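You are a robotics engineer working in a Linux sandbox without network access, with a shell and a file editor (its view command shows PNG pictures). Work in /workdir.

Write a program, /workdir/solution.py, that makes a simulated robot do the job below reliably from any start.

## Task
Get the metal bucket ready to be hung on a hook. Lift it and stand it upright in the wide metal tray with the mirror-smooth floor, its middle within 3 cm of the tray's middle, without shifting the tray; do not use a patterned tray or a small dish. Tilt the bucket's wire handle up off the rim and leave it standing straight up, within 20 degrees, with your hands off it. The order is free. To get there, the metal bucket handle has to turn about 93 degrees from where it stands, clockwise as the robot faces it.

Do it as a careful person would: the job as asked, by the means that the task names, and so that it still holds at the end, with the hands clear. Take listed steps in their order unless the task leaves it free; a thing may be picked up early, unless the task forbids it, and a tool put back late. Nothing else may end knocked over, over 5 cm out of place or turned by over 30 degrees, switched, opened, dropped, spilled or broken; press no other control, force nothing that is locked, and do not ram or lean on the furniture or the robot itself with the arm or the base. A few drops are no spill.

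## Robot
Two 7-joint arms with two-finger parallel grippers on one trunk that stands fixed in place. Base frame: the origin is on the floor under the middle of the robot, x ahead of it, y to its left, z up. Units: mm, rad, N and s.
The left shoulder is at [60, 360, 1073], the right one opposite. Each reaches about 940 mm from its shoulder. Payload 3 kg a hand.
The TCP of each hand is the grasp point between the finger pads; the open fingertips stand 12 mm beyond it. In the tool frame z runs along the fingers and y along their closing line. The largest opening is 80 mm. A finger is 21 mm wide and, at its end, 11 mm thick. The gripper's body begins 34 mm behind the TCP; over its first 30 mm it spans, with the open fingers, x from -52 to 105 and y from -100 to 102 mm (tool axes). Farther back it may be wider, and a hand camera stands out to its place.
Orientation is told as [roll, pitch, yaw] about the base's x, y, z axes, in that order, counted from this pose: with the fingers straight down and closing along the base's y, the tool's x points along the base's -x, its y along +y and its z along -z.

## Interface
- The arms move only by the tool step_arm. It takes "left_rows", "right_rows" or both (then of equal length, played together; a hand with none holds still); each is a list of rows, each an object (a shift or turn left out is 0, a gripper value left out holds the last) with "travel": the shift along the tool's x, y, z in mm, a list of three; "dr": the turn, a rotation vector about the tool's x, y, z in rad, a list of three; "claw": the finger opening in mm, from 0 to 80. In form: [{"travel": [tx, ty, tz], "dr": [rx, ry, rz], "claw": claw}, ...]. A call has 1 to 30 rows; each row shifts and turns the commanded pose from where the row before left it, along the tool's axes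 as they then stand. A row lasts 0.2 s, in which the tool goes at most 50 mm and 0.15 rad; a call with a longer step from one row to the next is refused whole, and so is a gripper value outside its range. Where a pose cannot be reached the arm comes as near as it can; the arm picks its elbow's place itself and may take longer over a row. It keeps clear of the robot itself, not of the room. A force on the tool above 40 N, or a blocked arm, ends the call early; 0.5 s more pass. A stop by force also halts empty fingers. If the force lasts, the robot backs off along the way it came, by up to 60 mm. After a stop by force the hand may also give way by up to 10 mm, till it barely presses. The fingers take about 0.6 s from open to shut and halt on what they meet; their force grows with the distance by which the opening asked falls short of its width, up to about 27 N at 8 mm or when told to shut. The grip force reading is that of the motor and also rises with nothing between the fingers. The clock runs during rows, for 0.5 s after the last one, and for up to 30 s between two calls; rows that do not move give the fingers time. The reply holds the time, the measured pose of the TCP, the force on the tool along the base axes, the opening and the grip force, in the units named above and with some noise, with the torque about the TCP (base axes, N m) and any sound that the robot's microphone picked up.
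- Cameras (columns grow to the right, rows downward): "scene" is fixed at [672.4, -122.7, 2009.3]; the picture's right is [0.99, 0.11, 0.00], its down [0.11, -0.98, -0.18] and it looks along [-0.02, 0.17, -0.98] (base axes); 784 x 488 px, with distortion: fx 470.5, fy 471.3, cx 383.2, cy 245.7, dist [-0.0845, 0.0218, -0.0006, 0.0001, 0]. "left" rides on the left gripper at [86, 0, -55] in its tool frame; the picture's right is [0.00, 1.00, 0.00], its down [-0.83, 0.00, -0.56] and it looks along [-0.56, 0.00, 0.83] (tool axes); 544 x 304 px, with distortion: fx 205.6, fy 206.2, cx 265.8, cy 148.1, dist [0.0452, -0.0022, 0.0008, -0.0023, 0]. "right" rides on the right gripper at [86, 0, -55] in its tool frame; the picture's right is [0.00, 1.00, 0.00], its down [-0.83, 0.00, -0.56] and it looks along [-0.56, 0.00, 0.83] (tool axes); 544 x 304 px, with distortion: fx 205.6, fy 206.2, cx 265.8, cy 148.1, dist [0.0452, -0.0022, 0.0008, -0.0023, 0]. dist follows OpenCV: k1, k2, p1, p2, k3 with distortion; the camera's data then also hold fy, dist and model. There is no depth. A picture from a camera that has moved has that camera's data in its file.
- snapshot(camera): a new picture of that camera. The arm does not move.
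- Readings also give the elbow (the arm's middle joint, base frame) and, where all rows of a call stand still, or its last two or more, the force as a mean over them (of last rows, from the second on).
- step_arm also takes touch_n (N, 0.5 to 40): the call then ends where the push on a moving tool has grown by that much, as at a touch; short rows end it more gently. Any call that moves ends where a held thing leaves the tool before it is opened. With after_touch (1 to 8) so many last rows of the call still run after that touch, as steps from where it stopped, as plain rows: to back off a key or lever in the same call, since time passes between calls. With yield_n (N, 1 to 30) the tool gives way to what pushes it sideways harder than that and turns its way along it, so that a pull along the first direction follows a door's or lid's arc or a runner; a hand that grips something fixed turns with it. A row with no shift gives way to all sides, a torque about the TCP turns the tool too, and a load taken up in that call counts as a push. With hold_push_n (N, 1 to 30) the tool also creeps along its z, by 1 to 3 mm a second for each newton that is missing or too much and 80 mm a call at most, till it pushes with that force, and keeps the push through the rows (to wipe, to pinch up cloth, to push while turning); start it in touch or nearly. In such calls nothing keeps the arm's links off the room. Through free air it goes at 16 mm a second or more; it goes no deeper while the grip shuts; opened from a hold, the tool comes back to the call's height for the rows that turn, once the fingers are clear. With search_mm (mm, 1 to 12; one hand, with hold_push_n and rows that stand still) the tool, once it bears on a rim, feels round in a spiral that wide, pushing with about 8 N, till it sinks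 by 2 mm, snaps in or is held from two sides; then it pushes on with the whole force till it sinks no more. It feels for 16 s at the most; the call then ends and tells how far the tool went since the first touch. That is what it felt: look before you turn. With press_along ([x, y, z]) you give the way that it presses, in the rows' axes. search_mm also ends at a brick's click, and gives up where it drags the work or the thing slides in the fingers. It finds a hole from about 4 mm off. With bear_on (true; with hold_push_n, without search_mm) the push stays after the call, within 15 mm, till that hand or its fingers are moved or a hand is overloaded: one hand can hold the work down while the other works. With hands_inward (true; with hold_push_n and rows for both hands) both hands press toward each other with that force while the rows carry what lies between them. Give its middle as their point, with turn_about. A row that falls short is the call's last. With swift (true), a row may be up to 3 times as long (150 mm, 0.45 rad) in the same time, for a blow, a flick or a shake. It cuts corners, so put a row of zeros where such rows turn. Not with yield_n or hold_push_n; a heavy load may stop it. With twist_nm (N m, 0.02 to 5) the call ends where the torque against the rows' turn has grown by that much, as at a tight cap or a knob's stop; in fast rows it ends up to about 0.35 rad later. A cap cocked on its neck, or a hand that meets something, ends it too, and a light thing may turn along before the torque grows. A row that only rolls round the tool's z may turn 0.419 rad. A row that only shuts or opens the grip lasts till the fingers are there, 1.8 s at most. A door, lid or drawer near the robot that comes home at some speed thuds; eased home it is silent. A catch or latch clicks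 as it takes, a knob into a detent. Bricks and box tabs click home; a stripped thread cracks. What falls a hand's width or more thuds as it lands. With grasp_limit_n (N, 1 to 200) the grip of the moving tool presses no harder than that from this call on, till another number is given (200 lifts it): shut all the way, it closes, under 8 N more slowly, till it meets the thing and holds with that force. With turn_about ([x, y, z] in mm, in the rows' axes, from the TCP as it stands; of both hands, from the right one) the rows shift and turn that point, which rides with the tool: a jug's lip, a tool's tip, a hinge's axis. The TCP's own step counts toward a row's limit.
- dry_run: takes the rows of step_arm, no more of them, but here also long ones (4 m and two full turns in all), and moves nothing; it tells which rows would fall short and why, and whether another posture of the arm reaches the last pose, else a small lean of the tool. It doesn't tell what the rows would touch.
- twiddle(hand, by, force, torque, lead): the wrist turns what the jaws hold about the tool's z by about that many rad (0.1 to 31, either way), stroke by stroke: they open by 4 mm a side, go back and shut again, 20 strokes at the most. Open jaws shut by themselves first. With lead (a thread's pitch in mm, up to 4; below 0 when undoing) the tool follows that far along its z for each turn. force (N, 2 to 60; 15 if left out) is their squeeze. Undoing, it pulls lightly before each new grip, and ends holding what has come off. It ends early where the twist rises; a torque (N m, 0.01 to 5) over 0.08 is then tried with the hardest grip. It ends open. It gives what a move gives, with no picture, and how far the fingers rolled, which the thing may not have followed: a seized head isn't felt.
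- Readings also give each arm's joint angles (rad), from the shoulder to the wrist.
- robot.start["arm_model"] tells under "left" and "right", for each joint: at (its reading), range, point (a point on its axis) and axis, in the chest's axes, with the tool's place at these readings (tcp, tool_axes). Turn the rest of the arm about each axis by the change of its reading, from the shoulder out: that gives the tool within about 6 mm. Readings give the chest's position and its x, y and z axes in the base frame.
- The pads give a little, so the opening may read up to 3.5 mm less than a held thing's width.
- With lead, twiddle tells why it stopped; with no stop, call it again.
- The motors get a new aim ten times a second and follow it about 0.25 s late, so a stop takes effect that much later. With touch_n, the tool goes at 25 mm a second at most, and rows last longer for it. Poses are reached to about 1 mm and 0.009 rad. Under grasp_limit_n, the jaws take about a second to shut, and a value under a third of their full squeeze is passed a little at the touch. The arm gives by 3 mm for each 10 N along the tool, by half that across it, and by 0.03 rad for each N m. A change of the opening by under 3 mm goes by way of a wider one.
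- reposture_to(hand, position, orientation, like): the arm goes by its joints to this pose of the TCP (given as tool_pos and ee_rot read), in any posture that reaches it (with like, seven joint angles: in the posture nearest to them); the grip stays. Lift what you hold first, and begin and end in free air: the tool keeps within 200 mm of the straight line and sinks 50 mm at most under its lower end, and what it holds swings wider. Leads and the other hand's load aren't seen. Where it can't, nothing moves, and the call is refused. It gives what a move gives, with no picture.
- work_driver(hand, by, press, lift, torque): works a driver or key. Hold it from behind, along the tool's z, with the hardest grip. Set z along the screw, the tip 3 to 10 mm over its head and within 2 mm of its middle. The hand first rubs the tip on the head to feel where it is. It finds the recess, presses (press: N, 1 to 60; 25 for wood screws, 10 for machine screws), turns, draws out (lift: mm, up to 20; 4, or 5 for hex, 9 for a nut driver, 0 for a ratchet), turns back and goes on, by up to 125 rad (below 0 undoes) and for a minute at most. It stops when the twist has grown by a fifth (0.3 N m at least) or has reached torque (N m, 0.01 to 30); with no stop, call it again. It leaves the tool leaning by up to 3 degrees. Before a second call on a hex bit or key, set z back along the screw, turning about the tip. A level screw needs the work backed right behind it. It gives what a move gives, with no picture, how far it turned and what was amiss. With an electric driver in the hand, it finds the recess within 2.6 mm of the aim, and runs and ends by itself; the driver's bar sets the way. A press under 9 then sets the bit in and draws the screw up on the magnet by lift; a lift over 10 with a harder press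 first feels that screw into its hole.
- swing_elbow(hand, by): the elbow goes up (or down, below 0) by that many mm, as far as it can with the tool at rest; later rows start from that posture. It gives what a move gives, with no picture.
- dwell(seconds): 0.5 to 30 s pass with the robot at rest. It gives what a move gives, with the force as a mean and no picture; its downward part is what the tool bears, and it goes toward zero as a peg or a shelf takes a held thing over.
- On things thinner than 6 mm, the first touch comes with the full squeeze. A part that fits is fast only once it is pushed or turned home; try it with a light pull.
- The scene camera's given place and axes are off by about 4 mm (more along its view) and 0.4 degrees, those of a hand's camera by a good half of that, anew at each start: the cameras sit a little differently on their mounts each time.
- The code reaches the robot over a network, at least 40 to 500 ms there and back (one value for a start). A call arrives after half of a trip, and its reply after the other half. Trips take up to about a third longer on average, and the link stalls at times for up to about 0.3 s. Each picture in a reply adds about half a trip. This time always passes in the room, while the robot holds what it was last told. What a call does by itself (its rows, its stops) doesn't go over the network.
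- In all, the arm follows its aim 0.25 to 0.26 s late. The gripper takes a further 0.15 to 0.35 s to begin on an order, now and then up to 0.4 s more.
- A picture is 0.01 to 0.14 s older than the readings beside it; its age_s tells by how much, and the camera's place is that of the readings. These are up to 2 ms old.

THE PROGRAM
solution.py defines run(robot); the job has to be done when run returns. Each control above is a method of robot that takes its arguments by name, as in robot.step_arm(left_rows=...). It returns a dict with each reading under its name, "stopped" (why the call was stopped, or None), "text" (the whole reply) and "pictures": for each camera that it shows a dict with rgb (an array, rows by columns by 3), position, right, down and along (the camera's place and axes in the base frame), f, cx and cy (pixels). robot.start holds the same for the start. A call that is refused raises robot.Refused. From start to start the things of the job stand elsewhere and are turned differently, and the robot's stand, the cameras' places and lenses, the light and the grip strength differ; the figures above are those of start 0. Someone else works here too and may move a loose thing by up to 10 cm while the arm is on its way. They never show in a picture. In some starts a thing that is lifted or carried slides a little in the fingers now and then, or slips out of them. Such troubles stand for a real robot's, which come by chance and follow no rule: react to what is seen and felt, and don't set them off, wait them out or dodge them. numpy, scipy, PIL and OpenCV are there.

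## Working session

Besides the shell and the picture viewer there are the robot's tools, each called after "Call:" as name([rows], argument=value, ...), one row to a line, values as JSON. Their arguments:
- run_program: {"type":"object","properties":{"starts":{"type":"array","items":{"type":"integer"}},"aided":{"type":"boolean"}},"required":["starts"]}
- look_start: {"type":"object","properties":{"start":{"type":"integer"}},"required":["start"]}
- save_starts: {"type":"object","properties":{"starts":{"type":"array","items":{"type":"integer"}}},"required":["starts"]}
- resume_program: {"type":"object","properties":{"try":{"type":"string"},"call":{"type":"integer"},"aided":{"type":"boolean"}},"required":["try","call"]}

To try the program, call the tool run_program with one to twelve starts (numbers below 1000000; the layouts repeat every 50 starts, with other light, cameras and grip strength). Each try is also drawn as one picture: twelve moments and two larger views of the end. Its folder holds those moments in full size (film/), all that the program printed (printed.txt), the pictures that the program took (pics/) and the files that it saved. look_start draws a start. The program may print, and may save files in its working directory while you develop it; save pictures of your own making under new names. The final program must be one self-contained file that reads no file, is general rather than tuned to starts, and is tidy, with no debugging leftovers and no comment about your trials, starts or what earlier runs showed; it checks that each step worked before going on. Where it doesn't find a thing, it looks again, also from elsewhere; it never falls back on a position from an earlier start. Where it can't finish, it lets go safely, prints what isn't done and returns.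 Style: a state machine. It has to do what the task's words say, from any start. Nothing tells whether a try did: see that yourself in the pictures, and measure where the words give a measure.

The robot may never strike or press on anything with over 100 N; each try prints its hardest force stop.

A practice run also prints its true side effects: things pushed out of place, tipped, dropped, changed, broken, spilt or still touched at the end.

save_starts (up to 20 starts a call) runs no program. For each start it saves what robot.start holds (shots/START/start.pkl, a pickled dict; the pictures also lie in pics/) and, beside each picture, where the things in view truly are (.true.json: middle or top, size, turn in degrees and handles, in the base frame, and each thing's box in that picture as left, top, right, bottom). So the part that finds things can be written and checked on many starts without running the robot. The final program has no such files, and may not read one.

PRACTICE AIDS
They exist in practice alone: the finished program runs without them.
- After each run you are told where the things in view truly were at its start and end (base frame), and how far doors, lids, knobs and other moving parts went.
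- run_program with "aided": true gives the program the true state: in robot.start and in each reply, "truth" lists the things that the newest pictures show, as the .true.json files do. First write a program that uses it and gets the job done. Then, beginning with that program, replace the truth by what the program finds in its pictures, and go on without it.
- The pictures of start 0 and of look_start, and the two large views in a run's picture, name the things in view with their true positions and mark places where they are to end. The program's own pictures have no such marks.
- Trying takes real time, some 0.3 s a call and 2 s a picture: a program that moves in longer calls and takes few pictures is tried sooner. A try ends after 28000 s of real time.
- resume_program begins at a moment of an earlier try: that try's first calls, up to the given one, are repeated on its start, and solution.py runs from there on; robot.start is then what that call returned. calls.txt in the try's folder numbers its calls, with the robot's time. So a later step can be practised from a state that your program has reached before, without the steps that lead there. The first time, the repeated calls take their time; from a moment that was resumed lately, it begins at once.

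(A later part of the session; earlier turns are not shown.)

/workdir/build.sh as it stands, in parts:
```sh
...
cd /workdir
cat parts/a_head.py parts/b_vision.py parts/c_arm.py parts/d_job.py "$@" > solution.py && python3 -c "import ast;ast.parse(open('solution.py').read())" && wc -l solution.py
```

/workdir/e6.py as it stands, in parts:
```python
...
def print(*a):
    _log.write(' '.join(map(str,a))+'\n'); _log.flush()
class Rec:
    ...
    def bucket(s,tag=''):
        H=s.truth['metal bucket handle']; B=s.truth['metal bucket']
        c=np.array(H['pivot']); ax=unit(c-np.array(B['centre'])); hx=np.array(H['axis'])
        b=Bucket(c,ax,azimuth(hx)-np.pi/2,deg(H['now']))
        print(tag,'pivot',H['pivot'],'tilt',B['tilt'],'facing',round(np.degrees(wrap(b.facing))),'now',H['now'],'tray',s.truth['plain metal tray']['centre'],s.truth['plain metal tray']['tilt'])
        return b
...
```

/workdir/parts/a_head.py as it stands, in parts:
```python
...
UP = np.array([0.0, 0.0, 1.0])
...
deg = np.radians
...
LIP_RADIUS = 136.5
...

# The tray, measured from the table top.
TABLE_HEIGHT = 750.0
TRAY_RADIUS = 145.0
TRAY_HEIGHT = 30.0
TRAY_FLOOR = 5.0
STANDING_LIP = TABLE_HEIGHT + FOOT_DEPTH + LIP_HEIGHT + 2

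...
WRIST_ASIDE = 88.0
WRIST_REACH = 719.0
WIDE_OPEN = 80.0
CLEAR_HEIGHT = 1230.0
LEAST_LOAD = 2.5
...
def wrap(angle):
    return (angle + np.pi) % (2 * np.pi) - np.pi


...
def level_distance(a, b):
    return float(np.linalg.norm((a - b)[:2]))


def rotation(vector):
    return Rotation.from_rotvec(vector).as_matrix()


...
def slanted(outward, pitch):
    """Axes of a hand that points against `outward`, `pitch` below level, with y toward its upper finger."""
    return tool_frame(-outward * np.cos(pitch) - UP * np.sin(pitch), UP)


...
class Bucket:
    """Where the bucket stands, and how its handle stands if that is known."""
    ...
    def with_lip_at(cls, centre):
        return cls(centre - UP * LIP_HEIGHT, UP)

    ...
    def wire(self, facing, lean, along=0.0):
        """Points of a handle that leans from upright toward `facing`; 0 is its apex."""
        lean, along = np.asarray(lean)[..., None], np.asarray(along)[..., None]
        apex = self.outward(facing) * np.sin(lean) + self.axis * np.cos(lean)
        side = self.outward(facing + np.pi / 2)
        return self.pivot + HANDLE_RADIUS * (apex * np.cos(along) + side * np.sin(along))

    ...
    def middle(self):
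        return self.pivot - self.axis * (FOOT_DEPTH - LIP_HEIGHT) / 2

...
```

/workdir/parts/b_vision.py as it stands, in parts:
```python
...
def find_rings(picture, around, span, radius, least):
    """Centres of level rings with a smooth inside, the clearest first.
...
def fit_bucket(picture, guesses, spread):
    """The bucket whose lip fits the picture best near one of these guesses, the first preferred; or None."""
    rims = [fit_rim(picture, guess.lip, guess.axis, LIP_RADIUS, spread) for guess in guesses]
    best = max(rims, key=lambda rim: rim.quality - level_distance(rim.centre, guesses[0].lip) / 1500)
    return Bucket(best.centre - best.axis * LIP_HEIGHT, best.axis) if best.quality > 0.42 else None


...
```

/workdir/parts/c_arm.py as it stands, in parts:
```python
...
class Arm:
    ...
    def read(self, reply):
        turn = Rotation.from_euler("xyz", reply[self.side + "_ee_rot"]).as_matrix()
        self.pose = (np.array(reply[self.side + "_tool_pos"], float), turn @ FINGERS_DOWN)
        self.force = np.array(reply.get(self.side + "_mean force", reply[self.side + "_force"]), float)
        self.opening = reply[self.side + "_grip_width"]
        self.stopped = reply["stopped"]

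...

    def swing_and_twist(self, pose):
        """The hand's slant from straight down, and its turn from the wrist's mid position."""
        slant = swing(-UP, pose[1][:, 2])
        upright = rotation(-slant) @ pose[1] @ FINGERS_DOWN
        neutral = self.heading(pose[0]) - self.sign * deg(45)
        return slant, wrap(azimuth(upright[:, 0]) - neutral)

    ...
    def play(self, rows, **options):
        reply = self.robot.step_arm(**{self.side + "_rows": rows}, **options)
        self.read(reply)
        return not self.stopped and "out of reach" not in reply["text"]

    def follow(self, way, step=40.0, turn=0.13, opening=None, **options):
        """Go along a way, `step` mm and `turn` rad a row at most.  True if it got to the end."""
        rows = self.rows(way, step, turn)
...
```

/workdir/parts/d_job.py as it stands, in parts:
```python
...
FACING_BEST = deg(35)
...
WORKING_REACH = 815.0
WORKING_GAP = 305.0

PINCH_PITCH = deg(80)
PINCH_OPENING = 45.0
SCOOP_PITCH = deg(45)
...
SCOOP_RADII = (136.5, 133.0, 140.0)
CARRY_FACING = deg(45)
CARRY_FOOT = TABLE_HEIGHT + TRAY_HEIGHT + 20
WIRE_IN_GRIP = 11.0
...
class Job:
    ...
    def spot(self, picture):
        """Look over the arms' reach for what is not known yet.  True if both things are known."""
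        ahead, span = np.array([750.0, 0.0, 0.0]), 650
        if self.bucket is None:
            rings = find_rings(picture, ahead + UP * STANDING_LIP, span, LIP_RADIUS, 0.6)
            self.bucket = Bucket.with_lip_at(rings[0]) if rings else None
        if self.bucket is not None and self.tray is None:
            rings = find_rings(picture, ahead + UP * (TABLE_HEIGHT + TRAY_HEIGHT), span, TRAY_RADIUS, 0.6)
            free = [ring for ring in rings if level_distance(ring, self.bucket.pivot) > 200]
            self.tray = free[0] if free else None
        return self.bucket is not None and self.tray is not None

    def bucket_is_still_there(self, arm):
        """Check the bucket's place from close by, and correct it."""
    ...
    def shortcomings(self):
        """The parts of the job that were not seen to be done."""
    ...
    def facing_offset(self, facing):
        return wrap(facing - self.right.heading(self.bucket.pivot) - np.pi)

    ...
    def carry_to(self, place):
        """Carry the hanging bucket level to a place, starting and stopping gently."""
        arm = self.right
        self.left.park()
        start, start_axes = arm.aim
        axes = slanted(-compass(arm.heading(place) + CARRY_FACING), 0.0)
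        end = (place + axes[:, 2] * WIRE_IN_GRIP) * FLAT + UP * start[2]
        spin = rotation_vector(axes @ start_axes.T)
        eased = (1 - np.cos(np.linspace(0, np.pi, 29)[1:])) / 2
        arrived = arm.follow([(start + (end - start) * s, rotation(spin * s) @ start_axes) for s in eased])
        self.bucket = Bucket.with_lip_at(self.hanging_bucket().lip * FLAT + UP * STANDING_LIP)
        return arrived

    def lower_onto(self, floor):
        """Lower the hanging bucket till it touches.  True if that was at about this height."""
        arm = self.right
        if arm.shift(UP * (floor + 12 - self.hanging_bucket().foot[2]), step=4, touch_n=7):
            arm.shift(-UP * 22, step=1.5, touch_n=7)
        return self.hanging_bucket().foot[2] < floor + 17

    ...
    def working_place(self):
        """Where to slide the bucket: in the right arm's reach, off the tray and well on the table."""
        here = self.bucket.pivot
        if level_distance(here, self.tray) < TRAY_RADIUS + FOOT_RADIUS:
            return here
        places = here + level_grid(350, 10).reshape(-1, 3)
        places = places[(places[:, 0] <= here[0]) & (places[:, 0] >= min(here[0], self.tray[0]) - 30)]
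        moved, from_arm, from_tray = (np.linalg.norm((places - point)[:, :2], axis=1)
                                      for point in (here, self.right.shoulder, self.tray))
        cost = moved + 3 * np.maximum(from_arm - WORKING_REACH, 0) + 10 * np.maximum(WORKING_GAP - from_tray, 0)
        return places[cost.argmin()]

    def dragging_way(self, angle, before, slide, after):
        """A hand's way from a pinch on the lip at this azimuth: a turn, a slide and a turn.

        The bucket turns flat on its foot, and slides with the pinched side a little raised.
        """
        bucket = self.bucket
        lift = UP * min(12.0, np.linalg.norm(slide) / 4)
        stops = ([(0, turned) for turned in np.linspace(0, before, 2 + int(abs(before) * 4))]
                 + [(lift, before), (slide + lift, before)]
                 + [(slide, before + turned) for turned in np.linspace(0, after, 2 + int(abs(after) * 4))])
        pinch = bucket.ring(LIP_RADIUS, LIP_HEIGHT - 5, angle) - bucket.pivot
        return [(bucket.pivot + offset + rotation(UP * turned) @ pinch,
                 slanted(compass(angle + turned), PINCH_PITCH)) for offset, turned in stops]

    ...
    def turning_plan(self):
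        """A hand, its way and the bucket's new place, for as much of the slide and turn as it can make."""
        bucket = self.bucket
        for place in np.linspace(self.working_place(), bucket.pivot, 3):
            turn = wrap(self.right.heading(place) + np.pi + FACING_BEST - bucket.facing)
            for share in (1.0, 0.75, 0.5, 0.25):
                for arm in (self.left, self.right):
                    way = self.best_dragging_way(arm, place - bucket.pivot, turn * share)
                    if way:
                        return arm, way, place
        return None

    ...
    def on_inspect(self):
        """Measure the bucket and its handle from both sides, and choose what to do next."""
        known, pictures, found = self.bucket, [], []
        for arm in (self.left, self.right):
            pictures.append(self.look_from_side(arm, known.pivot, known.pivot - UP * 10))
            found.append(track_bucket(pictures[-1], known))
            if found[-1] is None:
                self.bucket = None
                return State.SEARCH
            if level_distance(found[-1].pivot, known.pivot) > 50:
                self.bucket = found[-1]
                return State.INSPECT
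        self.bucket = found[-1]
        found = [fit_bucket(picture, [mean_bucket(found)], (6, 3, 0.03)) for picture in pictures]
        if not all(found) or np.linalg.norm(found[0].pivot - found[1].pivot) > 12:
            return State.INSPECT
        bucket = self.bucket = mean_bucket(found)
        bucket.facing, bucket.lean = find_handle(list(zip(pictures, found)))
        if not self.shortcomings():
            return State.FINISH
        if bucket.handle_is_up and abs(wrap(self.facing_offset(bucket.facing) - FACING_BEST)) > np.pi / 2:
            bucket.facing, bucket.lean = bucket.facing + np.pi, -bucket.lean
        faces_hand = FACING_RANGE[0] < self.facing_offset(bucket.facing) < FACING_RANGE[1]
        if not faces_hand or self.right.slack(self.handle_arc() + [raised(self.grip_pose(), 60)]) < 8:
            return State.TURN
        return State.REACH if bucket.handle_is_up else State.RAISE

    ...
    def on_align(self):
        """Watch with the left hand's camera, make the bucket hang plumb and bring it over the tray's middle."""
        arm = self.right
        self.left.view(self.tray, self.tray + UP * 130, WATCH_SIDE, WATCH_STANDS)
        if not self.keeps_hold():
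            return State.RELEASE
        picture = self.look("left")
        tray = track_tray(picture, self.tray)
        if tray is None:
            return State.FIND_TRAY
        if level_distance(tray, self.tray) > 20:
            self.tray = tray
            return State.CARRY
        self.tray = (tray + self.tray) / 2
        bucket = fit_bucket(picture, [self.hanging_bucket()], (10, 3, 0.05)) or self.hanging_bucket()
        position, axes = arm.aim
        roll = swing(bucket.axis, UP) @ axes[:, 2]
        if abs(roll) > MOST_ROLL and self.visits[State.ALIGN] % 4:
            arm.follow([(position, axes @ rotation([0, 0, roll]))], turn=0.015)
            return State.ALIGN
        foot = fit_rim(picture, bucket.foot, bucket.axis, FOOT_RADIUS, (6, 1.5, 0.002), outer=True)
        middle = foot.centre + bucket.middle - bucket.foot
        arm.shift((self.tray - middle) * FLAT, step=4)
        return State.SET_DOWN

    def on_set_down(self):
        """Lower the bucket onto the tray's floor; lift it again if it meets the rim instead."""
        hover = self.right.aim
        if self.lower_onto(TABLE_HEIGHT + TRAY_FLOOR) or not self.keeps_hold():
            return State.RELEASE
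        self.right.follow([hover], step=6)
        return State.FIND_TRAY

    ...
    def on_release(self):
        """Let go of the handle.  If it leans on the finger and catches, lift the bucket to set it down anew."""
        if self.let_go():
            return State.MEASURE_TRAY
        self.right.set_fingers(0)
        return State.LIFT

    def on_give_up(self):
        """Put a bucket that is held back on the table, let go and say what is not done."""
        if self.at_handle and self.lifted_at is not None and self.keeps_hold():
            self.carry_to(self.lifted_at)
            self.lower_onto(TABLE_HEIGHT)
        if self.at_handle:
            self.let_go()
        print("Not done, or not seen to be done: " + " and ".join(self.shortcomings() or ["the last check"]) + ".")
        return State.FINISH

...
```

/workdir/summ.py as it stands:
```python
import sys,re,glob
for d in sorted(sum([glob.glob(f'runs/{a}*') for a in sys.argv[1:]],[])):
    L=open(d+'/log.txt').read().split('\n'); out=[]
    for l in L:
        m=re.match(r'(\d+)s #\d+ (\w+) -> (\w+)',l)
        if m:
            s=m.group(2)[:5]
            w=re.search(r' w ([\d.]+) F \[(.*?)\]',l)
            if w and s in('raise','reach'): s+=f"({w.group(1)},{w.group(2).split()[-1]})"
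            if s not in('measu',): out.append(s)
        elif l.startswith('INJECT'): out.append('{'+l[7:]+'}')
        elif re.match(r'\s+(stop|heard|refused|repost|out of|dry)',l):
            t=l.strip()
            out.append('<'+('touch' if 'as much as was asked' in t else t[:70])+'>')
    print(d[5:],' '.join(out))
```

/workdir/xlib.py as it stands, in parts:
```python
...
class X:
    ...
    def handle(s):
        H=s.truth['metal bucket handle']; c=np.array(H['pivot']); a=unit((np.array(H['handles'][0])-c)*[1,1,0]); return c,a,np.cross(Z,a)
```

View /workdir/v/m.png

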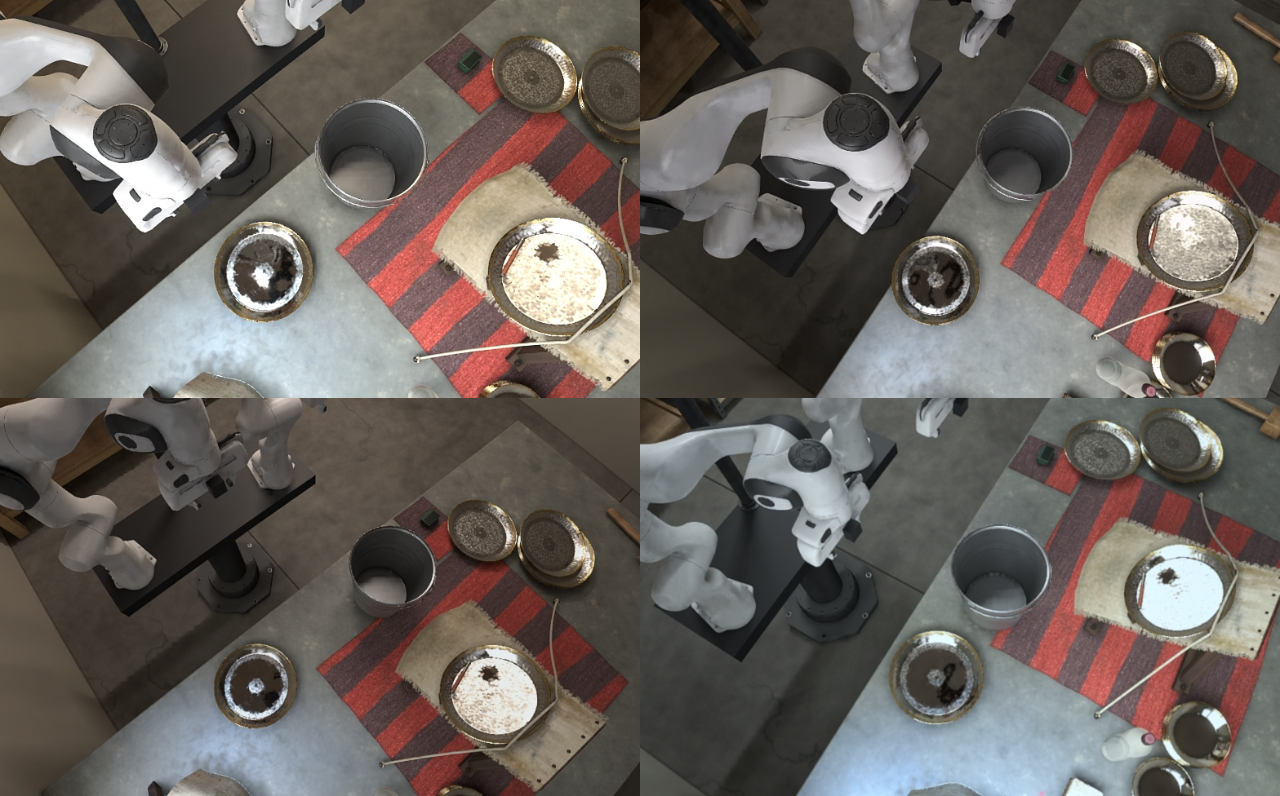

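```bash
cd /workdir && python3 - <<'E'
def sub(path, a, b):
    s=open(path).read(); assert s.count(a)==1,(path,a,s.count(a)); open(path,'w').write(s.replace(a,b))
H,V,A,J='parts/a_head.py','parts/b_vision.py','parts/c_arm.py','parts/d_job.py'
sub(J,'''        ahead, span = np.array([750.0, 0.0, 0.0]), 650
        if self.bucket is None:
            rings = find_rings(picture, ahead + UP * STANDING_LIP, span, LIP_RADIUS, 0.6)
            self.bucket = Bucket.with_lip_at(rings[0]) if rings else None
        if self.bucket is not None and self.tray is None:
            rings = find_rings(picture, ahead + UP * (TABLE_HEIGHT + TRAY_HEIGHT), span, TRAY_RADIUS, 0.6)
            free = [ring for ring in rings if level_distance(ring, self.bucket.pivot) > 200]
            self.tray = free[0] if free else None
''','''        ahead, span = np.array([750.0, 0.0, 0.0]), 650
        if self.bucket is None:
            rings = find_rings(picture, ahead + UP * STANDING_LIP, span, LIP_RADIUS, 0.6)
            rings = [ring for ring in rings if self.left.is_near(ring) or self.right.is_near(ring)]
            self.bucket = Bucket.with_lip_at(rings[0]) if rings else None
        if self.bucket is not None and self.tray is None:
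            rings = find_rings(picture, ahead + UP * TRAY_RIM, span, TRAY_RADIUS, 0.6)
            rings = [ring for ring in rings
                     if self.right.is_near(ring) and level_distance(ring, self.bucket.pivot) > 200]
            self.tray = rings[0] if rings else None
''')
sub(J,'CARRY_FOOT = TABLE_HEIGHT + TRAY_HEIGHT + 20','CARRY_FOOT = TRAY_RIM + 20')
sub(J,'self.lower_onto(TABLE_HEIGHT + TRAY_FLOOR)','self.lower_onto(TRAY_FLOOR)')
sub(H,'''# The tray, measured from the table top.
TABLE_HEIGHT = 750.0
TRAY_RADIUS = 145.0
TRAY_HEIGHT = 30.0
TRAY_FLOOR = 5.0
''','''# The tray, and heights over the ground.
TRAY_RADIUS = 145.0
TABLE_HEIGHT = 750.0
TRAY_FLOOR = TABLE_HEIGHT + 5
TRAY_RIM = TABLE_HEIGHT + 30
''')
sub(H,'WRIST_REACH = 719.0\n','WRIST_REACH = 719.0\nARM_RANGE = 1000.0\n')
sub(A,'''    def swing_and_twist(self, pose):''','''    def is_near(self, point):
        return level_distance(point, self.shoulder) < ARM_RANGE

    def swing_and_twist(self, pose):''')
sub(A,'''        reply = self.robot.step_arm(**{self.side + "_rows": rows}, **options)
        self.read(reply)
''','''        try:
            reply = self.robot.step_arm(**{self.side + "_rows": rows}, **options)
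        except self.robot.Refused:
            return False
        self.read(reply)
''')
# shorter lines
sub(H,'"""Axes of a hand that points against `outward`, `pitch` below level, with y toward its upper finger."""','"""Axes of a hand that points against `outward`, `pitch` below level, with y upward."""')
sub(V,'''"""The bucket whose lip fits the picture best near one of these guesses, the first preferred; or None."""''','''"""The bucket whose lip fits best near one of these guesses, the first preferred; or None."""''')
sub(J,'''        arrived = arm.follow([(start + (end - start) * s, rotation(spin * s) @ start_axes) for s in eased])
''','''        way = [(start + (end - start) * s, rotation(spin * s) @ start_axes) for s in eased]
        arrived = arm.follow(way)
''')
sub(J,'''        cost = moved + 3 * np.maximum(from_arm - WORKING_REACH, 0) + 10 * np.maximum(WORKING_GAP - from_tray, 0)
        return places[cost.argmin()]
''','''        too_far, too_near = np.maximum([from_arm - WORKING_REACH, WORKING_GAP - from_tray], 0)
        return places[np.argmin(moved + 3 * too_far + 10 * too_near)]
''')
sub(J,'''        stops = ([(0, turned) for turned in np.linspace(0, before, 2 + int(abs(before) * 4))]
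                 + [(lift, before), (slide + lift, before)]
                 + [(slide, before + turned) for turned in np.linspace(0, after, 2 + int(abs(after) * 4))])
''','''        first, last = (np.linspace(0, turn, 2 + int(abs(turn) * 4)) for turn in (before, after))
        stops = ([(0, turned) for turned in first] + [(lift, before), (slide + lift, before)]
                 + [(slide, before + turned) for turned in last])
''')
sub(J,'''"""A hand, its way and the bucket's new place, for as much of the slide and turn as it can make."""''','''"""A hand, its way and the bucket's new place, for as much of the move as can be made; or None."""''')
sub(J,'''        if bucket.handle_is_up and abs(wrap(self.facing_offset(bucket.facing) - FACING_BEST)) > np.pi / 2:
''','''        if bucket.handle_is_up and np.cos(self.facing_offset(bucket.facing) - FACING_BEST) < 0:
''')
sub(J,'''"""Watch with the left hand's camera, make the bucket hang plumb and bring it over the tray's middle."""''','''"""Watch with the left hand's camera, and make the bucket hang plumb over the tray's middle."""''')
sub(J,'''"""Let go of the handle.  If it leans on the finger and catches, lift the bucket to set it down anew."""''','''"""Let go of the handle.  If the finger catches on it, lift the bucket to set it down anew."""''')
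sub(J,'''        print("Not done, or not seen to be done: " + " and ".join(self.shortcomings() or ["the last check"]) + ".")
''','''        missing = " and ".join(self.shortcomings() or ["the last check"])
        print(f"Not done, or not seen to be done: {missing}.")
''')
sub(J,'''PINCH_PITCH = deg(80)
''','''# How the hands pinch the lip and scoop the wire.
PINCH_PITCH = deg(80)
''')
sub(J,'''CARRY_FACING = deg(45)
''','''
# How the bucket hangs in the right hand.
CARRY_FACING = deg(45)
''')
E
./build.sh parts/z_dev.py; awk 'length>105 {print FILENAME":"FNR": "length}' parts/[a-d]*.py
```

```text
1051 solution.py
parts/d_job.py:244: 106
```

Call:
run_program(starts=[221,264,252,213,1,225,270,234,286,228,263,269], aided=true)

```text
start 221: the program ran to its end; ended at 127 s after 83 calls; force stops 0; side effects: none; picture: runs/037_start221/film.png
truly, at the start (base frame, mm): metal bucket middle [647.0, 215.0, 880.0], turned 38.0 degrees; plain metal tray middle [670.0, -200.0, 765.0], turned -90.0 degrees; metal bucket handle middle [705.0, 142.0, 985.0], turned to 93.0 degrees (shut 93.0, open -93.0)
truly, at the end (base frame, mm): metal bucket middle [671.0, -198.0, 885.0], turned -23.0 degrees; plain metal tray middle [670.0, -200.0, 765.0], turned -90.0 degrees; metal bucket handle middle [670.0, -199.0, 1088.0], turned to 0.7 degrees (shut 93.0, open -93.0)
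truly, parts that move: metal bucket handle turns from 93 (shut) to -93 (open) degrees: 93 at the start, 0 to 93 on the way, 0.7 at the end

start 264: the program ran to its end; ended at 122 s after 80 calls; force stops 0; side effects: none; picture: runs/037_start264/film.png
truly, at the start (base frame, mm): metal bucket middle [632.0, 244.0, 880.0], turned -52.0 degrees; plain metal tray middle [604.0, -213.0, 765.0], turned -1.0 degrees; metal bucket handle middle [559.0, 188.0, 985.0], turned to 93.0 degrees (shut 93.0, open -93.0)
truly, at the end (base frame, mm): metal bucket middle [602.0, -212.0, 885.0], turned -31.0 degrees; plain metal tray middle [604.0, -213.0, 765.0], turned -1.0 degrees; metal bucket handle middle [602.0, -212.0, 1088.0], turned to -0.2 degrees (shut 93.0, open -93.0)
truly, parts that move: metal bucket handle turns from 93 (shut) to -93 (open) degrees: 93 at the start, -0.2 to 93 on the way, -0.2 at the end

start 252: the program ran to its end; ended at 187 s after 107 calls; force stops 0; side effects: none; picture: runs/037_start252/film.png
truly, at the start (base frame, mm): metal bucket middle [740.0, 327.0, 882.0], turned 146.0 degrees; plain metal tray middle [720.0, -250.0, 765.0], turned -90.0 degrees; metal bucket handle middle [789.0, 404.0, 988.0], turned to 93.0 degrees (shut 93.0, open -93.0)
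truly, at the end (base frame, mm): metal bucket middle [717.0, -246.0, 885.0], turned -36.0 degrees; plain metal tray middle [720.0, -250.0, 765.0], turned -90.0 degrees; metal bucket handle middle [717.0, -246.0, 1088.0], turned to -0.1 degrees (shut 93.0, open -93.0)
truly, parts that move: metal bucket handle turns from 93 (shut) to -93 (open) degrees: 93 at the start, -0.2 to 93 on the way, -0.1 at the end

start 213: the program ran to its end; ended at 158 s after 97 calls; force stops 0; side effects: none; picture: runs/037_start213/film.png
truly, at the start (base frame, mm): metal bucket middle [800.0, 92.0, 882.0], turned 83.0 degrees; plain metal tray middle [765.0, -224.0, 765.0], turned 180.0 degrees; metal bucket handle middle [889.0, 81.0, 990.0], turned to 93.0 degrees (shut 93.0, open -93.0)
truly, at the end (base frame, mm): metal bucket middle [761.0, -225.0, 885.0], turned -24.0 degrees; plain metal tray middle [765.0, -224.0, 765.0], turned 180.0 degrees; metal bucket handle middle [761.0, -225.0, 1088.0], turned to -0.2 degrees (shut 93.0, open -93.0)
truly, parts that move: metal bucket handle turns from 93 (shut) to -93 (open) degrees: 93 at the start, -0.8 to 93 on the way, -0.2 at the end

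start 1: the program ran to its end; ended at 148 s after 83 calls; force stops 0; side effects: none; picture: runs/037_start1/film.png
truly, at the start (base frame, mm): metal bucket middle [655.0, 258.0, 880.0], turned -77.0 degrees; plain metal tray middle [670.0, -200.0, 765.0], turned -90.0 degrees; metal bucket handle middle [565.0, 237.0, 985.0], turned to 93.0 degrees (shut 93.0, open -93.0)
truly, at the end (base frame, mm): metal bucket middle [670.0, -199.0, 885.0], turned -30.0 degrees; plain metal tray middle [670.0, -200.0, 765.0], turned -90.0 degrees; metal bucket handle middle [670.0, -199.0, 1088.0], turned to 0.2 degrees (shut 93.0, open -93.0)
truly, parts that move: metal bucket handle turns from 93 (shut) to -93 (open) degrees: 93 at the start, -0.3 to 93 on the way, 0.2 at the end

start 225: the program ran to its end; ended at 131 s after 79 calls; force stops 0; side effects: none; picture: runs/037_start225/film.png
truly, at the start (base frame, mm): metal bucket middle [763.0, 269.0, 883.0], turned 68.0 degrees; plain metal tray middle [720.0, -300.0, 765.0], turned -90.0 degrees; metal bucket handle middle [846.0, 233.0, 990.0], turned to 93.0 degrees (shut 93.0, open -93.0)
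truly, at the end (base frame, mm): metal bucket middle [721.0, -300.0, 885.0], turned -39.0 degrees; plain metal tray middle [720.0, -300.0, 765.0], turned -90.0 degrees; metal bucket handle middle [721.0, -300.0, 1088.0], turned to -0.1 degrees (shut 93.0, open -93.0)
truly, parts that move: metal bucket handle turns from 93 (shut) to -93 (open) degrees: 93 at the start, -0.6 to 93 on the way, -0.1 at the end

start 270: the program ran to its end; ended at 158 s after 77 calls; force stops 0; side effects: none; picture: runs/037_start270/film.png
truly, at the start (base frame, mm): metal bucket middle [652.0, 304.0, 880.0], turned -180.0 degrees; plain metal tray middle [720.0, -300.0, 765.0], turned -90.0 degrees; metal bucket handle middle [652.0, 397.0, 985.0], turned to 93.0 degrees (shut 93.0, open -93.0)
truly, at the end (base frame, mm): metal bucket middle [723.0, -300.0, 885.0], turned -42.0 degrees; plain metal tray middle [720.0, -300.0, 765.0], turned -90.0 degrees; metal bucket handle middle [722.0, -300.0, 1088.0], turned to 0.2 degrees (shut 93.0, open -93.0)
truly, parts that move: metal bucket handle turns from 93 (shut) to -93 (open) degrees: 93 at the start, -0.2 to 93 on the way, 0.2 at the end; green case lid turns from 0 (shut) to 115 (open) degrees: -0 at the start, -0 to -0 on the way, -0 at the end

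start 234: the program ran to its end; ended at 147 s after 79 calls; force stops 0; side effects: none; picture: runs/037_start234/film.png
truly, at the start (base frame, mm): metal bucket middle [762.0, 323.0, 884.0], turned 70.0 degrees; plain metal tray middle [670.0, -250.0, 765.0], turned -90.0 degrees; metal bucket handle middle [847.0, 292.0, 990.0], turned to 93.0 degrees (shut 93.0, open -93.0)
truly, at the end (base frame, mm): metal bucket middle [671.0, -250.0, 885.0], turned -35.0 degrees; plain metal tray middle [670.0, -250.0, 765.0], turned -90.0 degrees; metal bucket handle middle [670.0, -251.0, 1088.0], turned to 0.5 degrees (shut 93.0, open -93.0)
truly, parts that move: metal bucket handle turns from 93 (shut) to -93 (open) degrees: 93 at the start, -0.3 to 93 on the way, 0.5 at the end

start 286: the program ran to its end; ended at 139 s after 78 calls; force stops 0; side effects: none; picture: runs/037_start286/film.png
truly, at the start (base frame, mm): metal bucket middle [702.0, 313.0, 880.0], turned -16.0 degrees; plain metal tray middle [738.0, -246.0, 765.0], turned 173.0 degrees; metal bucket handle middle [676.0, 224.0, 985.0], turned to 93.0 degrees (shut 93.0, open -93.0)
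truly, at the end (base frame, mm): metal bucket middle [736.0, -246.0, 885.0], turned -37.0 degrees; plain metal tray middle [738.0, -246.0, 765.0], turned 173.0 degrees; metal bucket handle middle [736.0, -247.0, 1088.0], turned to 0.2 degrees (shut 93.0, open -93.0)
truly, parts that move: metal bucket handle turns from 93 (shut) to -93 (open) degrees: 93 at the start, -0.2 to 93 on the way, 0.2 at the end

start 228: the program ran to its end; ended at 142 s after 74 calls; force stops 0; side effects: none; picture: runs/037_start228/film.png
truly, at the start (base frame, mm): metal bucket middle [748.0, 330.0, 883.0], turned -86.0 degrees; plain metal tray middle [670.0, -250.0, 765.0], turned -90.0 degrees; metal bucket handle middle [652.0, 323.0, 985.0], turned to 93.0 degrees (shut 93.0, open -93.0)
truly, at the end (base frame, mm): metal bucket middle [670.0, -246.0, 885.0], turned -35.0 degrees; plain metal tray middle [670.0, -250.0, 765.0], turned -90.0 degrees; metal bucket handle middle [668.0, -248.0, 1088.0], turned to 1.2 degrees (shut 93.0, open -93.0)
truly, parts that move: metal bucket handle turns from 93 (shut) to -93 (open) degrees: 93 at the start, 0.6 to 93 on the way, 1.2 at the end

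start 263: the program ran to its end; ended at 153 s after 79 calls; force stops 0; side effects: none; picture: runs/037_start263/film.png
truly, at the start (base frame, mm): metal bucket middle [800.0, 92.0, 882.0], turned 83.0 degrees; plain metal tray middle [765.0, -224.0, 765.0], turned 180.0 degrees; metal bucket handle middle [889.0, 81.0, 990.0], turned to 93.0 degrees (shut 93.0, open -93.0)
truly, at the end (base frame, mm): metal bucket middle [765.0, -225.0, 885.0], turned -32.0 degrees; plain metal tray middle [765.0, -224.0, 765.0], turned 180.0 degrees; metal bucket handle middle [765.0, -226.0, 1088.0], turned to 0.2 degrees (shut 93.0, open -93.0)
truly, parts that move: metal bucket handle turns from 93 (shut) to -93 (open) degrees: 93 at the start, 0.2 to 93 on the way, 0.2 at the end

start 269: the program ran to its end; ended at 143 s after 74 calls; force stops 0; side effects: none; picture: runs/037_start269/film.png
truly, at the start (base frame, mm): metal bucket middle [767.0, 256.0, 883.0], turned 85.0 degrees; plain metal tray middle [794.0, -245.0, 765.0], turned -98.0 degrees; metal bucket handle middle [856.0, 247.0, 990.0], turned to 93.0 degrees (shut 93.0, open -93.0)
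truly, at the end (base frame, mm): metal bucket middle [793.0, -246.0, 885.0], turned -33.0 degrees; plain metal tray middle [794.0, -245.0, 765.0], turned -98.0 degrees; metal bucket handle middle [793.0, -246.0, 1088.0], turned to -0.1 degrees (shut 93.0, open -93.0)
truly, parts that move: metal bucket handle turns from 93 (shut) to -93 (open) degrees: 93 at the start, -0.7 to 93 on the way, -0.1 at the end
```

```bash
cd /workdir; python3 summ.py 037 | cut -c1-400; for s in 252 213; do echo == $s; grep -v "fit r" runs/037_start$s/log.txt | cut -c1-200 | sed -n '5,/raise ->/p' | grep -v measure_tray | uniq; done; grep -h "drag " runs/03[127]*/log.txt | awk '{print $3,$5}' | sort | uniq -c | sort -k2,2 -k3,3n | tr '\n' ';'
```

```text
037_start1 surve searc inspe turn inspe raise(5.1,-5.3) lift carry align align <touch> set_d relea inspe finis
037_start213 surve inspe <touch> turn inspe inspe turn inspe raise(5.1,-4.7) lift carry align <touch> set_d relea inspe finis
037_start221 surve searc inspe turn inspe raise(4.6,-3.5) lift carry align align <touch> set_d relea inspe finis
037_start225 surve inspe turn inspe raise(5.2,-4.5) lift carry align align <touch> set_d relea inspe finis
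037_start228 surve inspe turn inspe raise(5.1,-4.1) lift carry align <touch> set_d relea inspe finis
037_start234 surve inspe turn inspe raise(4.8,-3.8) lift carry align align <touch> set_d relea inspe finis
037_start252 surve inspe <touch> turn inspe searc inspe turn inspe raise(4.9,-4.6) lift carry align <touch> set_d relea inspe finis
037_start263 surve inspe turn inspe raise(5.0,-1.9) lift carry align align <touch> set_d relea inspe finis
037_start264 surve searc inspe turn inspe raise(5.0,-4.) lift carry align <touch> set_d relea inspe finis
037_start269 surve inspe turn inspe raise(5.2,-4.7) lift carry align <touch> set_d relea inspe finis
037_start270 surve inspe turn inspe raise(5.1,-1.5) lift carry align <touch> set_d relea inspe finis
037_start286 surve inspe turn inspe raise(5.1,-1.5) lift carry align align <touch> set_d relea inspe finis
== 252
11s #10 inspect -> TURN pivot [738.1 325.9 992. ] tilt 0.7 facing 60.3 lean 93.0 tray [ 720.  -249.4]
        true [738.0, 327.0, 992.0] tilt 1 facing 56.5 now 93.0 [720.0, -250.0, 765.0]
   stop@19 stopped in row 5 (left hand): the force on the tool changed by as much as was asked; the commanded p
   drag left False w 5.6 F [-0.2 -0.9 -3. ] from [ 708.3  192.7 1005.6] to [ 696.8  282.4 1005.6] TILT 0
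42s #22 turn -> MEASURE_TRAY pivot [738.4 325.8 991.4] tilt 0.7 facing 60.3 lean 93.0 tray [ 720.  -249.4]
        true [698.0, 146.0, 990.0] tilt 0 facing 7.5 now 93.0 [720.0, -250.0, 765.0]
48s #29 inspect -> SEARCH tray [ 718.7 -249.9]
        true [698.0, 146.0, 990.0] tilt 0 facing 7.5 now 93.0 [720.0, -250.0, 765.0]
54s #34 search -> MEASURE_TRAY pivot [696. 135. 992.] tilt 0.0 tray [ 718.7 -249.9]
        true [698.0, 146.0, 990.0] tilt 0 facing 7.5 now 93.0 [720.0, -250.0, 765.0]
64s #43 inspect -> TURN pivot [697.8 144.6 990.8] tilt 0.7 facing 2.3 lean 93.0 tray [ 719.9 -249.4]
        true [698.0, 146.0, 990.0] tilt 0 facing 7.5 now 93.0 [720.0, -250.0, 765.0]
   drag left True w 8.2 F [ 0.2 -0.6  0.5] from [ 563.5  120.8 1005.6] to [ 718.9  279.3 1005.6] TILT 0
96s #55 turn -> MEASURE_TRAY pivot [697.8 144.6 990.8] tilt 0.7 facing 2.3 lean 93.0 tray [ 719.9 -249.4]
        true [708.0, 147.0, 990.0] tilt 0 facing -98.0 now 93.0 [720.0, -250.0, 765.0]
108s #65 inspect -> RAISE pivot [708.  145.7 990.9] tilt 0.7 facing -96.8 lean 93.0 tray [ 719.9 -249.5]
        true [708.0, 147.0, 990.0] tilt 0 facing -98.0 now 93.0 [720.0, -250.0, 765.0]
133s #75 raise -> LIFT pivot [706.3 145.7 992.5] tilt 0.7 facing -96.8 lean 93.0 tray [ 719.9 -249.5] w 4.9 F [ 0.1 -0.1 -4.6] tcp [ 710.2  156.3 1143.3] q [ 0.6  0.6 -0.1  1.4  1.9  1.  -0.5]
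== 213
10s #10 inspect -> TURN pivot [796.2  93.8 994.6] tilt 1.0 facing -5.7 lean 93.0 tray [ 763.6 -223.6]
        true [797.0, 92.0, 992.0] tilt 1 facing -6.9 now 93.0 [765.0, -224.0, 765.0]
   stop@18 stopped in row 12 (left hand): the force on the tool changed by as much as was asked; the commanded 
   drag left False w 6.2 F [-3.3 -0.5 -0.6] from [ 667.9   46.7 1005.9] to [ 716.5  217.2 1005.9] TILT 2
32s #21 turn -> MEASURE_TRAY pivot [797.1  94.4 995.2] tilt 1.0 facing -5.7 lean 93.0 tray [ 763.6 -223.6]
        true [745.0, 74.0, 990.0] tilt 0 facing -28.6 now 93.0 [765.0, -224.0, 765.0]
37s #28 inspect -> INSPECT pivot [745.7  75.6 991.1] tilt 0.5 tray [ 762.2 -223. ]
        true [745.0, 74.0, 990.0] tilt 0 facing -28.6 now 93.0 [765.0, -224.0, 765.0]
42s #34 inspect -> TURN pivot [743.7  75.2 992.9] tilt 0.4 facing -37.4 lean 93.0 tray [ 762.2 -223. ]
        true [745.0, 74.0, 990.0] tilt 0 facing -28.6 now 93.0 [765.0, -224.0, 765.0]
   drag left True w 8.2 F [-0.1 -0.2 -1.5] from [ 609.4   98.8 1007.2] to [ 730.7  221.  1007.2] TILT 0
69s #45 turn -> MEASURE_TRAY pivot [743.7  85.2 992.9] tilt 0.4 facing -37.4 lean 93.0 tray [ 762.2 -223. ]
        true [741.0, 88.0, 990.0] tilt 0 facing -103.9 now 93.0 [765.0, -224.0, 765.0]
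80s #55 inspect -> RAISE pivot [740.6  89.3 992.7] tilt 0.6 facing -114.9 lean 93.0 tray [ 762.9 -224.4]
        true [741.0, 88.0, 990.0] tilt 0 facing -103.9 now 93.0 [765.0, -224.0, 765.0]
105s #65 raise -> LIFT pivot [739.3  88.6 993.8] tilt 0.6 facing -114.9 lean 93.0 tray [ 762.9 -224.4] w 5.1 F [ 0.3  0.2 -4.7] tcp [ 746.7   97.7 1140.7] q [ 0.2  0.6  0.4  1.5  2.   0.7 -0.8]
      1 False 4.8;      1 False 5.5;      1 False 5.6;      1 False 5.7;      1 False 6.2;      1 False 8.5;      1 True 8.1;      4 True 8.2;      8 True 8.3;      7 True 8.4;      5 True 8.5;      2 True 8.6;      1 True 8.8;      1 True 9.3;      1 True 9.5;      1 True 9.7;      1 True 9.8;      1 True 9.9;      1 True 10.4;      1 True 10.7;      1 True 13.9;      1 True 19.6;
```

```bash
cd /workdir && sed -n '/# -* plans/,$p' parts/d_job.py
```

```text
    # ---------------------------------------------------------------- plans

    def working_place(self):
        """Where to slide the bucket: in the right arm's reach, off the tray and well on the table."""
        here = self.bucket.pivot
        if level_distance(here, self.tray) < TRAY_RADIUS + FOOT_RADIUS:
            return here
        places = here + level_grid(350, 10).reshape(-1, 3)
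        places = places[(places[:, 0] <= here[0]) & (places[:, 0] >= min(here[0], self.tray[0]) - 30)]
        moved, from_arm, from_tray = (np.linalg.norm((places - point)[:, :2], axis=1)
                                      for point in (here, self.right.shoulder, self.tray))
        too_far, too_near = np.maximum([from_arm - WORKING_REACH, WORKING_GAP - from_tray], 0)
        return places[np.argmin(moved + 3 * too_far + 10 * too_near)]

    def dragging_way(self, angle, before, slide, after):
        """A hand's way from a pinch on the lip at this azimuth: a turn, a slide and a turn.

        The bucket turns flat on its foot, and slides with the pinched side a little raised.
        """
        bucket = self.bucket
        lift = UP * min(12.0, np.linalg.norm(slide) / 4)
        first, last = (np.linspace(0, turn, 2 + int(abs(turn) * 4)) for turn in (before, after))
        stops = ([(0, turned) for turned in first] + [(lift, before), (slide + lift, before)]
                 + [(slide, before + turned) for turned in last])
        pinch = bucket.ring(LIP_RADIUS, LIP_HEIGHT - 5, angle) - bucket.pivot
        return [(bucket.pivot + offset + rotation(UP * turned) @ pinch,
                 slanted(compass(angle + turned), PINCH_PITCH)) for offset, turned in stops]

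    def best_dragging_way(self, arm, slide, turn):
        """The way on which this hand best slides and turns the bucket so much, or None.

        The pinch has to lead on the slide: dragged sideways, the bucket would tip.
        """
        bucket = self.bucket
        far = np.linalg.norm(slide) > 25
        off_pivots = deg(75) if bucket.handle_is_up else deg(20)
        best, best_score = None, -np.inf
        for askew in range(-40, 41, 10) if far else range(0, 360, 10):
            for before in np.linspace(0, turn, 7 if far else 1):
                angle = azimuth(slide) + deg(askew) - before
                if abs(abs(wrap(angle - bucket.facing)) - np.pi / 2) > off_pivots:
                    way = self.dragging_way(angle, before, slide, turn - before)
                    slack = arm.slack(way + [raised(way[0], 70), raised(way[-1], 70)])
                    score = min(slack, 80) - 2 * far * abs(askew)
                    if slack > 12 and score > best_score:
                        best, best_score = way, score
        return best

    def turning_plan(self):
        """A hand, its way and the bucket's new place, for as much of the move as can be made; or None."""
        bucket = self.bucket
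        for place in np.linspace(self.working_place(), bucket.pivot, 3):
            turn = wrap(self.right.heading(place) + np.pi + FACING_BEST - bucket.facing)
            for share in (1.0, 0.75, 0.5, 0.25):
                for arm in (self.left, self.right):
                    way = self.best_dragging_way(arm, place - bucket.pivot, turn * share)
                    if way:
                        return arm, way, place
        return None

    def fingertip_pose(self, radius, height):
        """The scooping hand with its lower fingertip so far out and up from the pivots."""
        bucket = self.bucket
        axes = slanted(bucket.outward(bucket.facing), SCOOP_PITCH)
        tip = bucket.ring(radius, height, bucket.facing)
        return tip - axes[:, 2] * FINGERTIP + axes[:, 1] * SCOOP_OPENING / 2, axes

    def handle_arc(self):
        """The scooping hand's way while its lower finger leads the wire upright."""
        bucket = self.bucket
        axes = slanted(bucket.outward(bucket.facing), SCOOP_PITCH)
        offset = axes[:, 1] * (SCOOP_OPENING / 2 - 3) + axes[:, 2] * 8
        return [(bucket.wire(bucket.facing, lean) + offset, axes) for lean in deg(np.linspace(65, 2, 6))]

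    def grip_pose(self, lean=0.0):
        """The right hand with one finger over the handle's apex and one under it.

        At an upright handle the hand is level; at a leaning one it slants to clear the lip.
        """
        bucket = self.bucket
        axes = slanted(bucket.outward(bucket.facing), abs(lean))
        return bucket.wire(bucket.facing, lean) + axes[:, 2] * WIRE_IN_GRIP + UP * 3.6, axes

    # --------------------------------------------------------------- states

    def on_survey(self):
        """Find the bucket, and the tray if it is not known, in the scene camera's picture."""
        self.bucket = None
        return State.MEASURE_TRAY if self.spot(self.look("scene")) else State.SEARCH

    def on_search(self):
        """Look again with the arms out of the way, then with each hand's camera."""
        self.left.park()
        self.right.park()
        if self.visits[State.SEARCH] < 3 and self.spot(self.look("scene")):
            return State.MEASURE_TRAY
        for ahead in (650.0, 800.0):
            for arm in (self.left, self.right):
                target = np.array([ahead, arm.sign * 200.0, 880.0])
                if (arm.view(target, target, VIEW_SIDE[arm.side], SEARCH_STANDS)
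                        and self.spot(self.look(arm.side))):
                    return State.MEASURE_TRAY
        return State.SEARCH

    def on_measure_tray(self):
        """Measure the tray's middle with the right hand's camera."""
        tray = track_tray(self.look_from_side(self.right, self.tray, self.tray), self.tray)
        if tray is None and level_distance(self.tray, self.bucket.pivot) > TRAY_RADIUS + FOOT_RADIUS:
            self.tray = None
            return State.SEARCH
        if tray is not None:
            self.tray = tray
        return State.INSPECT

    def on_inspect(self):
        """Measure the bucket and its handle from both sides, and choose what to do next."""
        known, pictures, found = self.bucket, [], []
        for arm in (self.left, self.right):
            pictures.append(self.look_from_side(arm, known.pivot, known.pivot - UP * 10))
            found.append(track_bucket(pictures[-1], known))
            if found[-1] is None:
                self.bucket = None
                return State.SEARCH
            if level_distance(found[-1].pivot, known.pivot) > 50:
                self.bucket = found[-1]
                return State.INSPECT
        self.bucket = found[-1]
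        found = [fit_bucket(picture, [mean_bucket(found)], (6, 3, 0.03)) for picture in pictures]
        if not all(found) or np.linalg.norm(found[0].pivot - found[1].pivot) > 12:
            return State.INSPECT
        bucket = self.bucket = mean_bucket(found)
        bucket.facing, bucket.lean = find_handle(list(zip(pictures, found)))
        if not self.shortcomings():
            return State.FINISH
        if bucket.handle_is_up and np.cos(self.facing_offset(bucket.facing) - FACING_BEST) < 0:
            bucket.facing, bucket.lean = bucket.facing + np.pi, -bucket.lean
        faces_hand = FACING_RANGE[0] < self.facing_offset(bucket.facing) < FACING_RANGE[1]
        if not faces_hand or self.right.slack(self.handle_arc() + [raised(self.grip_pose(), 60)]) < 8:
            return State.TURN
        return State.REACH if bucket.handle_is_up else State.RAISE

    def on_turn(self):
        """Pinch the lip, and slide and turn the bucket till its handle faces the right hand."""
        plan = self.turning_plan()
        if plan is None:
            print("Neither hand can turn the bucket where it stands.")
            return State.GIVE_UP
        arm, way, place = plan
        self.other(arm).park()
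        if not arm.travel(raised(way[0], 70), opening=PINCH_OPENING):
            return State.INSPECT
        if self.bucket_is_still_there(arm) and arm.follow(way[:1], step=8, touch_n=6):
            arm.set_fingers(0)
            if 3 < arm.opening < 20 and arm.follow(way[1:], step=12, turn=0.07, touch_n=18):
                self.bucket.pivot = place
            arm.set_fingers(PINCH_OPENING)
        arm.shift(UP * 80, step=20)
        return State.MEASURE_TRAY

    def on_raise(self):
        """Slip the lower finger under the wire and lead the handle upright."""
        arm = self.right
        self.left.park()
        if not arm.travel(self.fingertip_pose(165, 60), opening=SCOOP_OPENING):
            return State.INSPECT
        radius = SCOOP_RADII[self.missed_scoops % len(SCOOP_RADII)]
        if not (self.bucket_is_still_there(arm)
                and arm.follow([self.fingertip_pose(162, -24)], step=15, touch_n=6)):
            arm.follow([self.fingertip_pose(185, 90)], step=25)
            return State.INSPECT
        self.at_handle = True
        if (arm.follow([self.fingertip_pose(radius, -24), self.fingertip_pose(radius, 30)], step=5)
                and arm.follow(self.handle_arc(), step=12)
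                and arm.follow([self.grip_pose()], step=10, turn=0.1)):
            arm.set_fingers(0)
            if self.holds_wire():
                return State.LIFT
        self.missed_scoops += 1
        return State.RELEASE

    def on_reach(self):
        """Take a handle that is already up, and bring it fully upright."""
        arm = self.right
        self.left.park()
        position, axes = self.grip_pose(self.bucket.lean)
        if not arm.travel((position - axes[:, 2] * 70, axes), opening=SCOOP_OPENING):
            return State.INSPECT
        self.at_handle = True
        if arm.follow([(position, axes)], step=8, touch_n=6):
            arm.set_fingers(0)
            arc = [self.grip_pose(lean) for lean in np.linspace(self.bucket.lean, 0, 5)]
            if self.holds_wire() and arm.follow(arc, step=6):
                return State.LIFT
        return State.RELEASE

    def on_lift(self):
        """Lift the bucket by its handle till its foot clears the tray's rim."""
        arm = self.right
        if self.lifted_at is None or level_distance(self.bucket.pivot, self.tray) > WORKING_GAP - 30:
            self.lifted_at = self.bucket.pivot
        arrived = arm.shift(UP * (CARRY_FOOT - self.hanging_bucket().foot[2]), step=6)
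        if not self.keeps_hold():
            return State.RELEASE
        return State.CARRY if arrived else State.LIFT

    def on_carry(self):
        """Carry the bucket over the tray."""
        arrived = self.carry_to(self.tray)
        if not self.keeps_hold():
            return State.RELEASE
        return State.ALIGN if arrived else State.CARRY

    def on_align(self):
        """Watch with the left hand's camera, and make the bucket hang plumb over the tray's middle."""
        arm = self.right
        self.left.view(self.tray, self.tray + UP * 130, WATCH_SIDE, WATCH_STANDS)
        if not self.keeps_hold():
            return State.RELEASE
        picture = self.look("left")
        tray = track_tray(picture, self.tray)
        if tray is None:
            return State.FIND_TRAY
        if level_distance(tray, self.tray) > 20:
            self.tray = tray
            return State.CARRY
        self.tray = (tray + self.tray) / 2
        bucket = fit_bucket(picture, [self.hanging_bucket()], (10, 3, 0.05)) or self.hanging_bucket()
        position, axes = arm.aim
        roll = swing(bucket.axis, UP) @ axes[:, 2]
        if abs(roll) > MOST_ROLL and self.visits[State.ALIGN] % 4:
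            arm.follow([(position, axes @ rotation([0, 0, roll]))], turn=0.015)
            return State.ALIGN
        foot = fit_rim(picture, bucket.foot, bucket.axis, FOOT_RADIUS, (6, 1.5, 0.002), outer=True)
        middle = foot.centre + bucket.middle - bucket.foot
        arm.shift((self.tray - middle) * FLAT, step=4)
        return State.SET_DOWN

    def on_set_down(self):
        """Lower the bucket onto the tray's floor; lift it again if it meets the rim instead."""
        hover = self.right.aim
        if self.lower_onto(TRAY_FLOOR) or not self.keeps_hold():
            return State.RELEASE
        self.right.follow([hover], step=6)
        return State.FIND_TRAY

    def on_find_tray(self):
        """The tray is not where it was: take the bucket out of the way and look for it from above."""
        self.carry_to(self.lifted_at)
        if not self.keeps_hold():
            return State.RELEASE
        tray = track_tray(self.look("scene"), self.tray, span=220)
        if tray is not None:
            self.tray = tray
        return State.CARRY

    def on_release(self):
        """Let go of the handle.  If the finger catches on it, lift the bucket to set it down anew."""
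        if self.let_go():
            return State.MEASURE_TRAY
        self.right.set_fingers(0)
        return State.LIFT

    def on_give_up(self):
        """Put a bucket that is held back on the table, let go and say what is not done."""
        if self.at_handle and self.lifted_at is not None and self.keeps_hold():
            self.carry_to(self.lifted_at)
            self.lower_onto(TABLE_HEIGHT)
        if self.at_handle:
            self.let_go()
        missing = " and ".join(self.shortcomings() or ["the last check"])
        print(f"Not done, or not seen to be done: {missing}.")
        return State.FINISH

    def on_finish(self):
        """Take both hands clear."""
        self.left.park()
        if self.at_handle:
            print("The right hand is caught on the handle and stays there.")
        else:
            self.right.park()
        return None


def run(robot):
    Job(robot).run()
```

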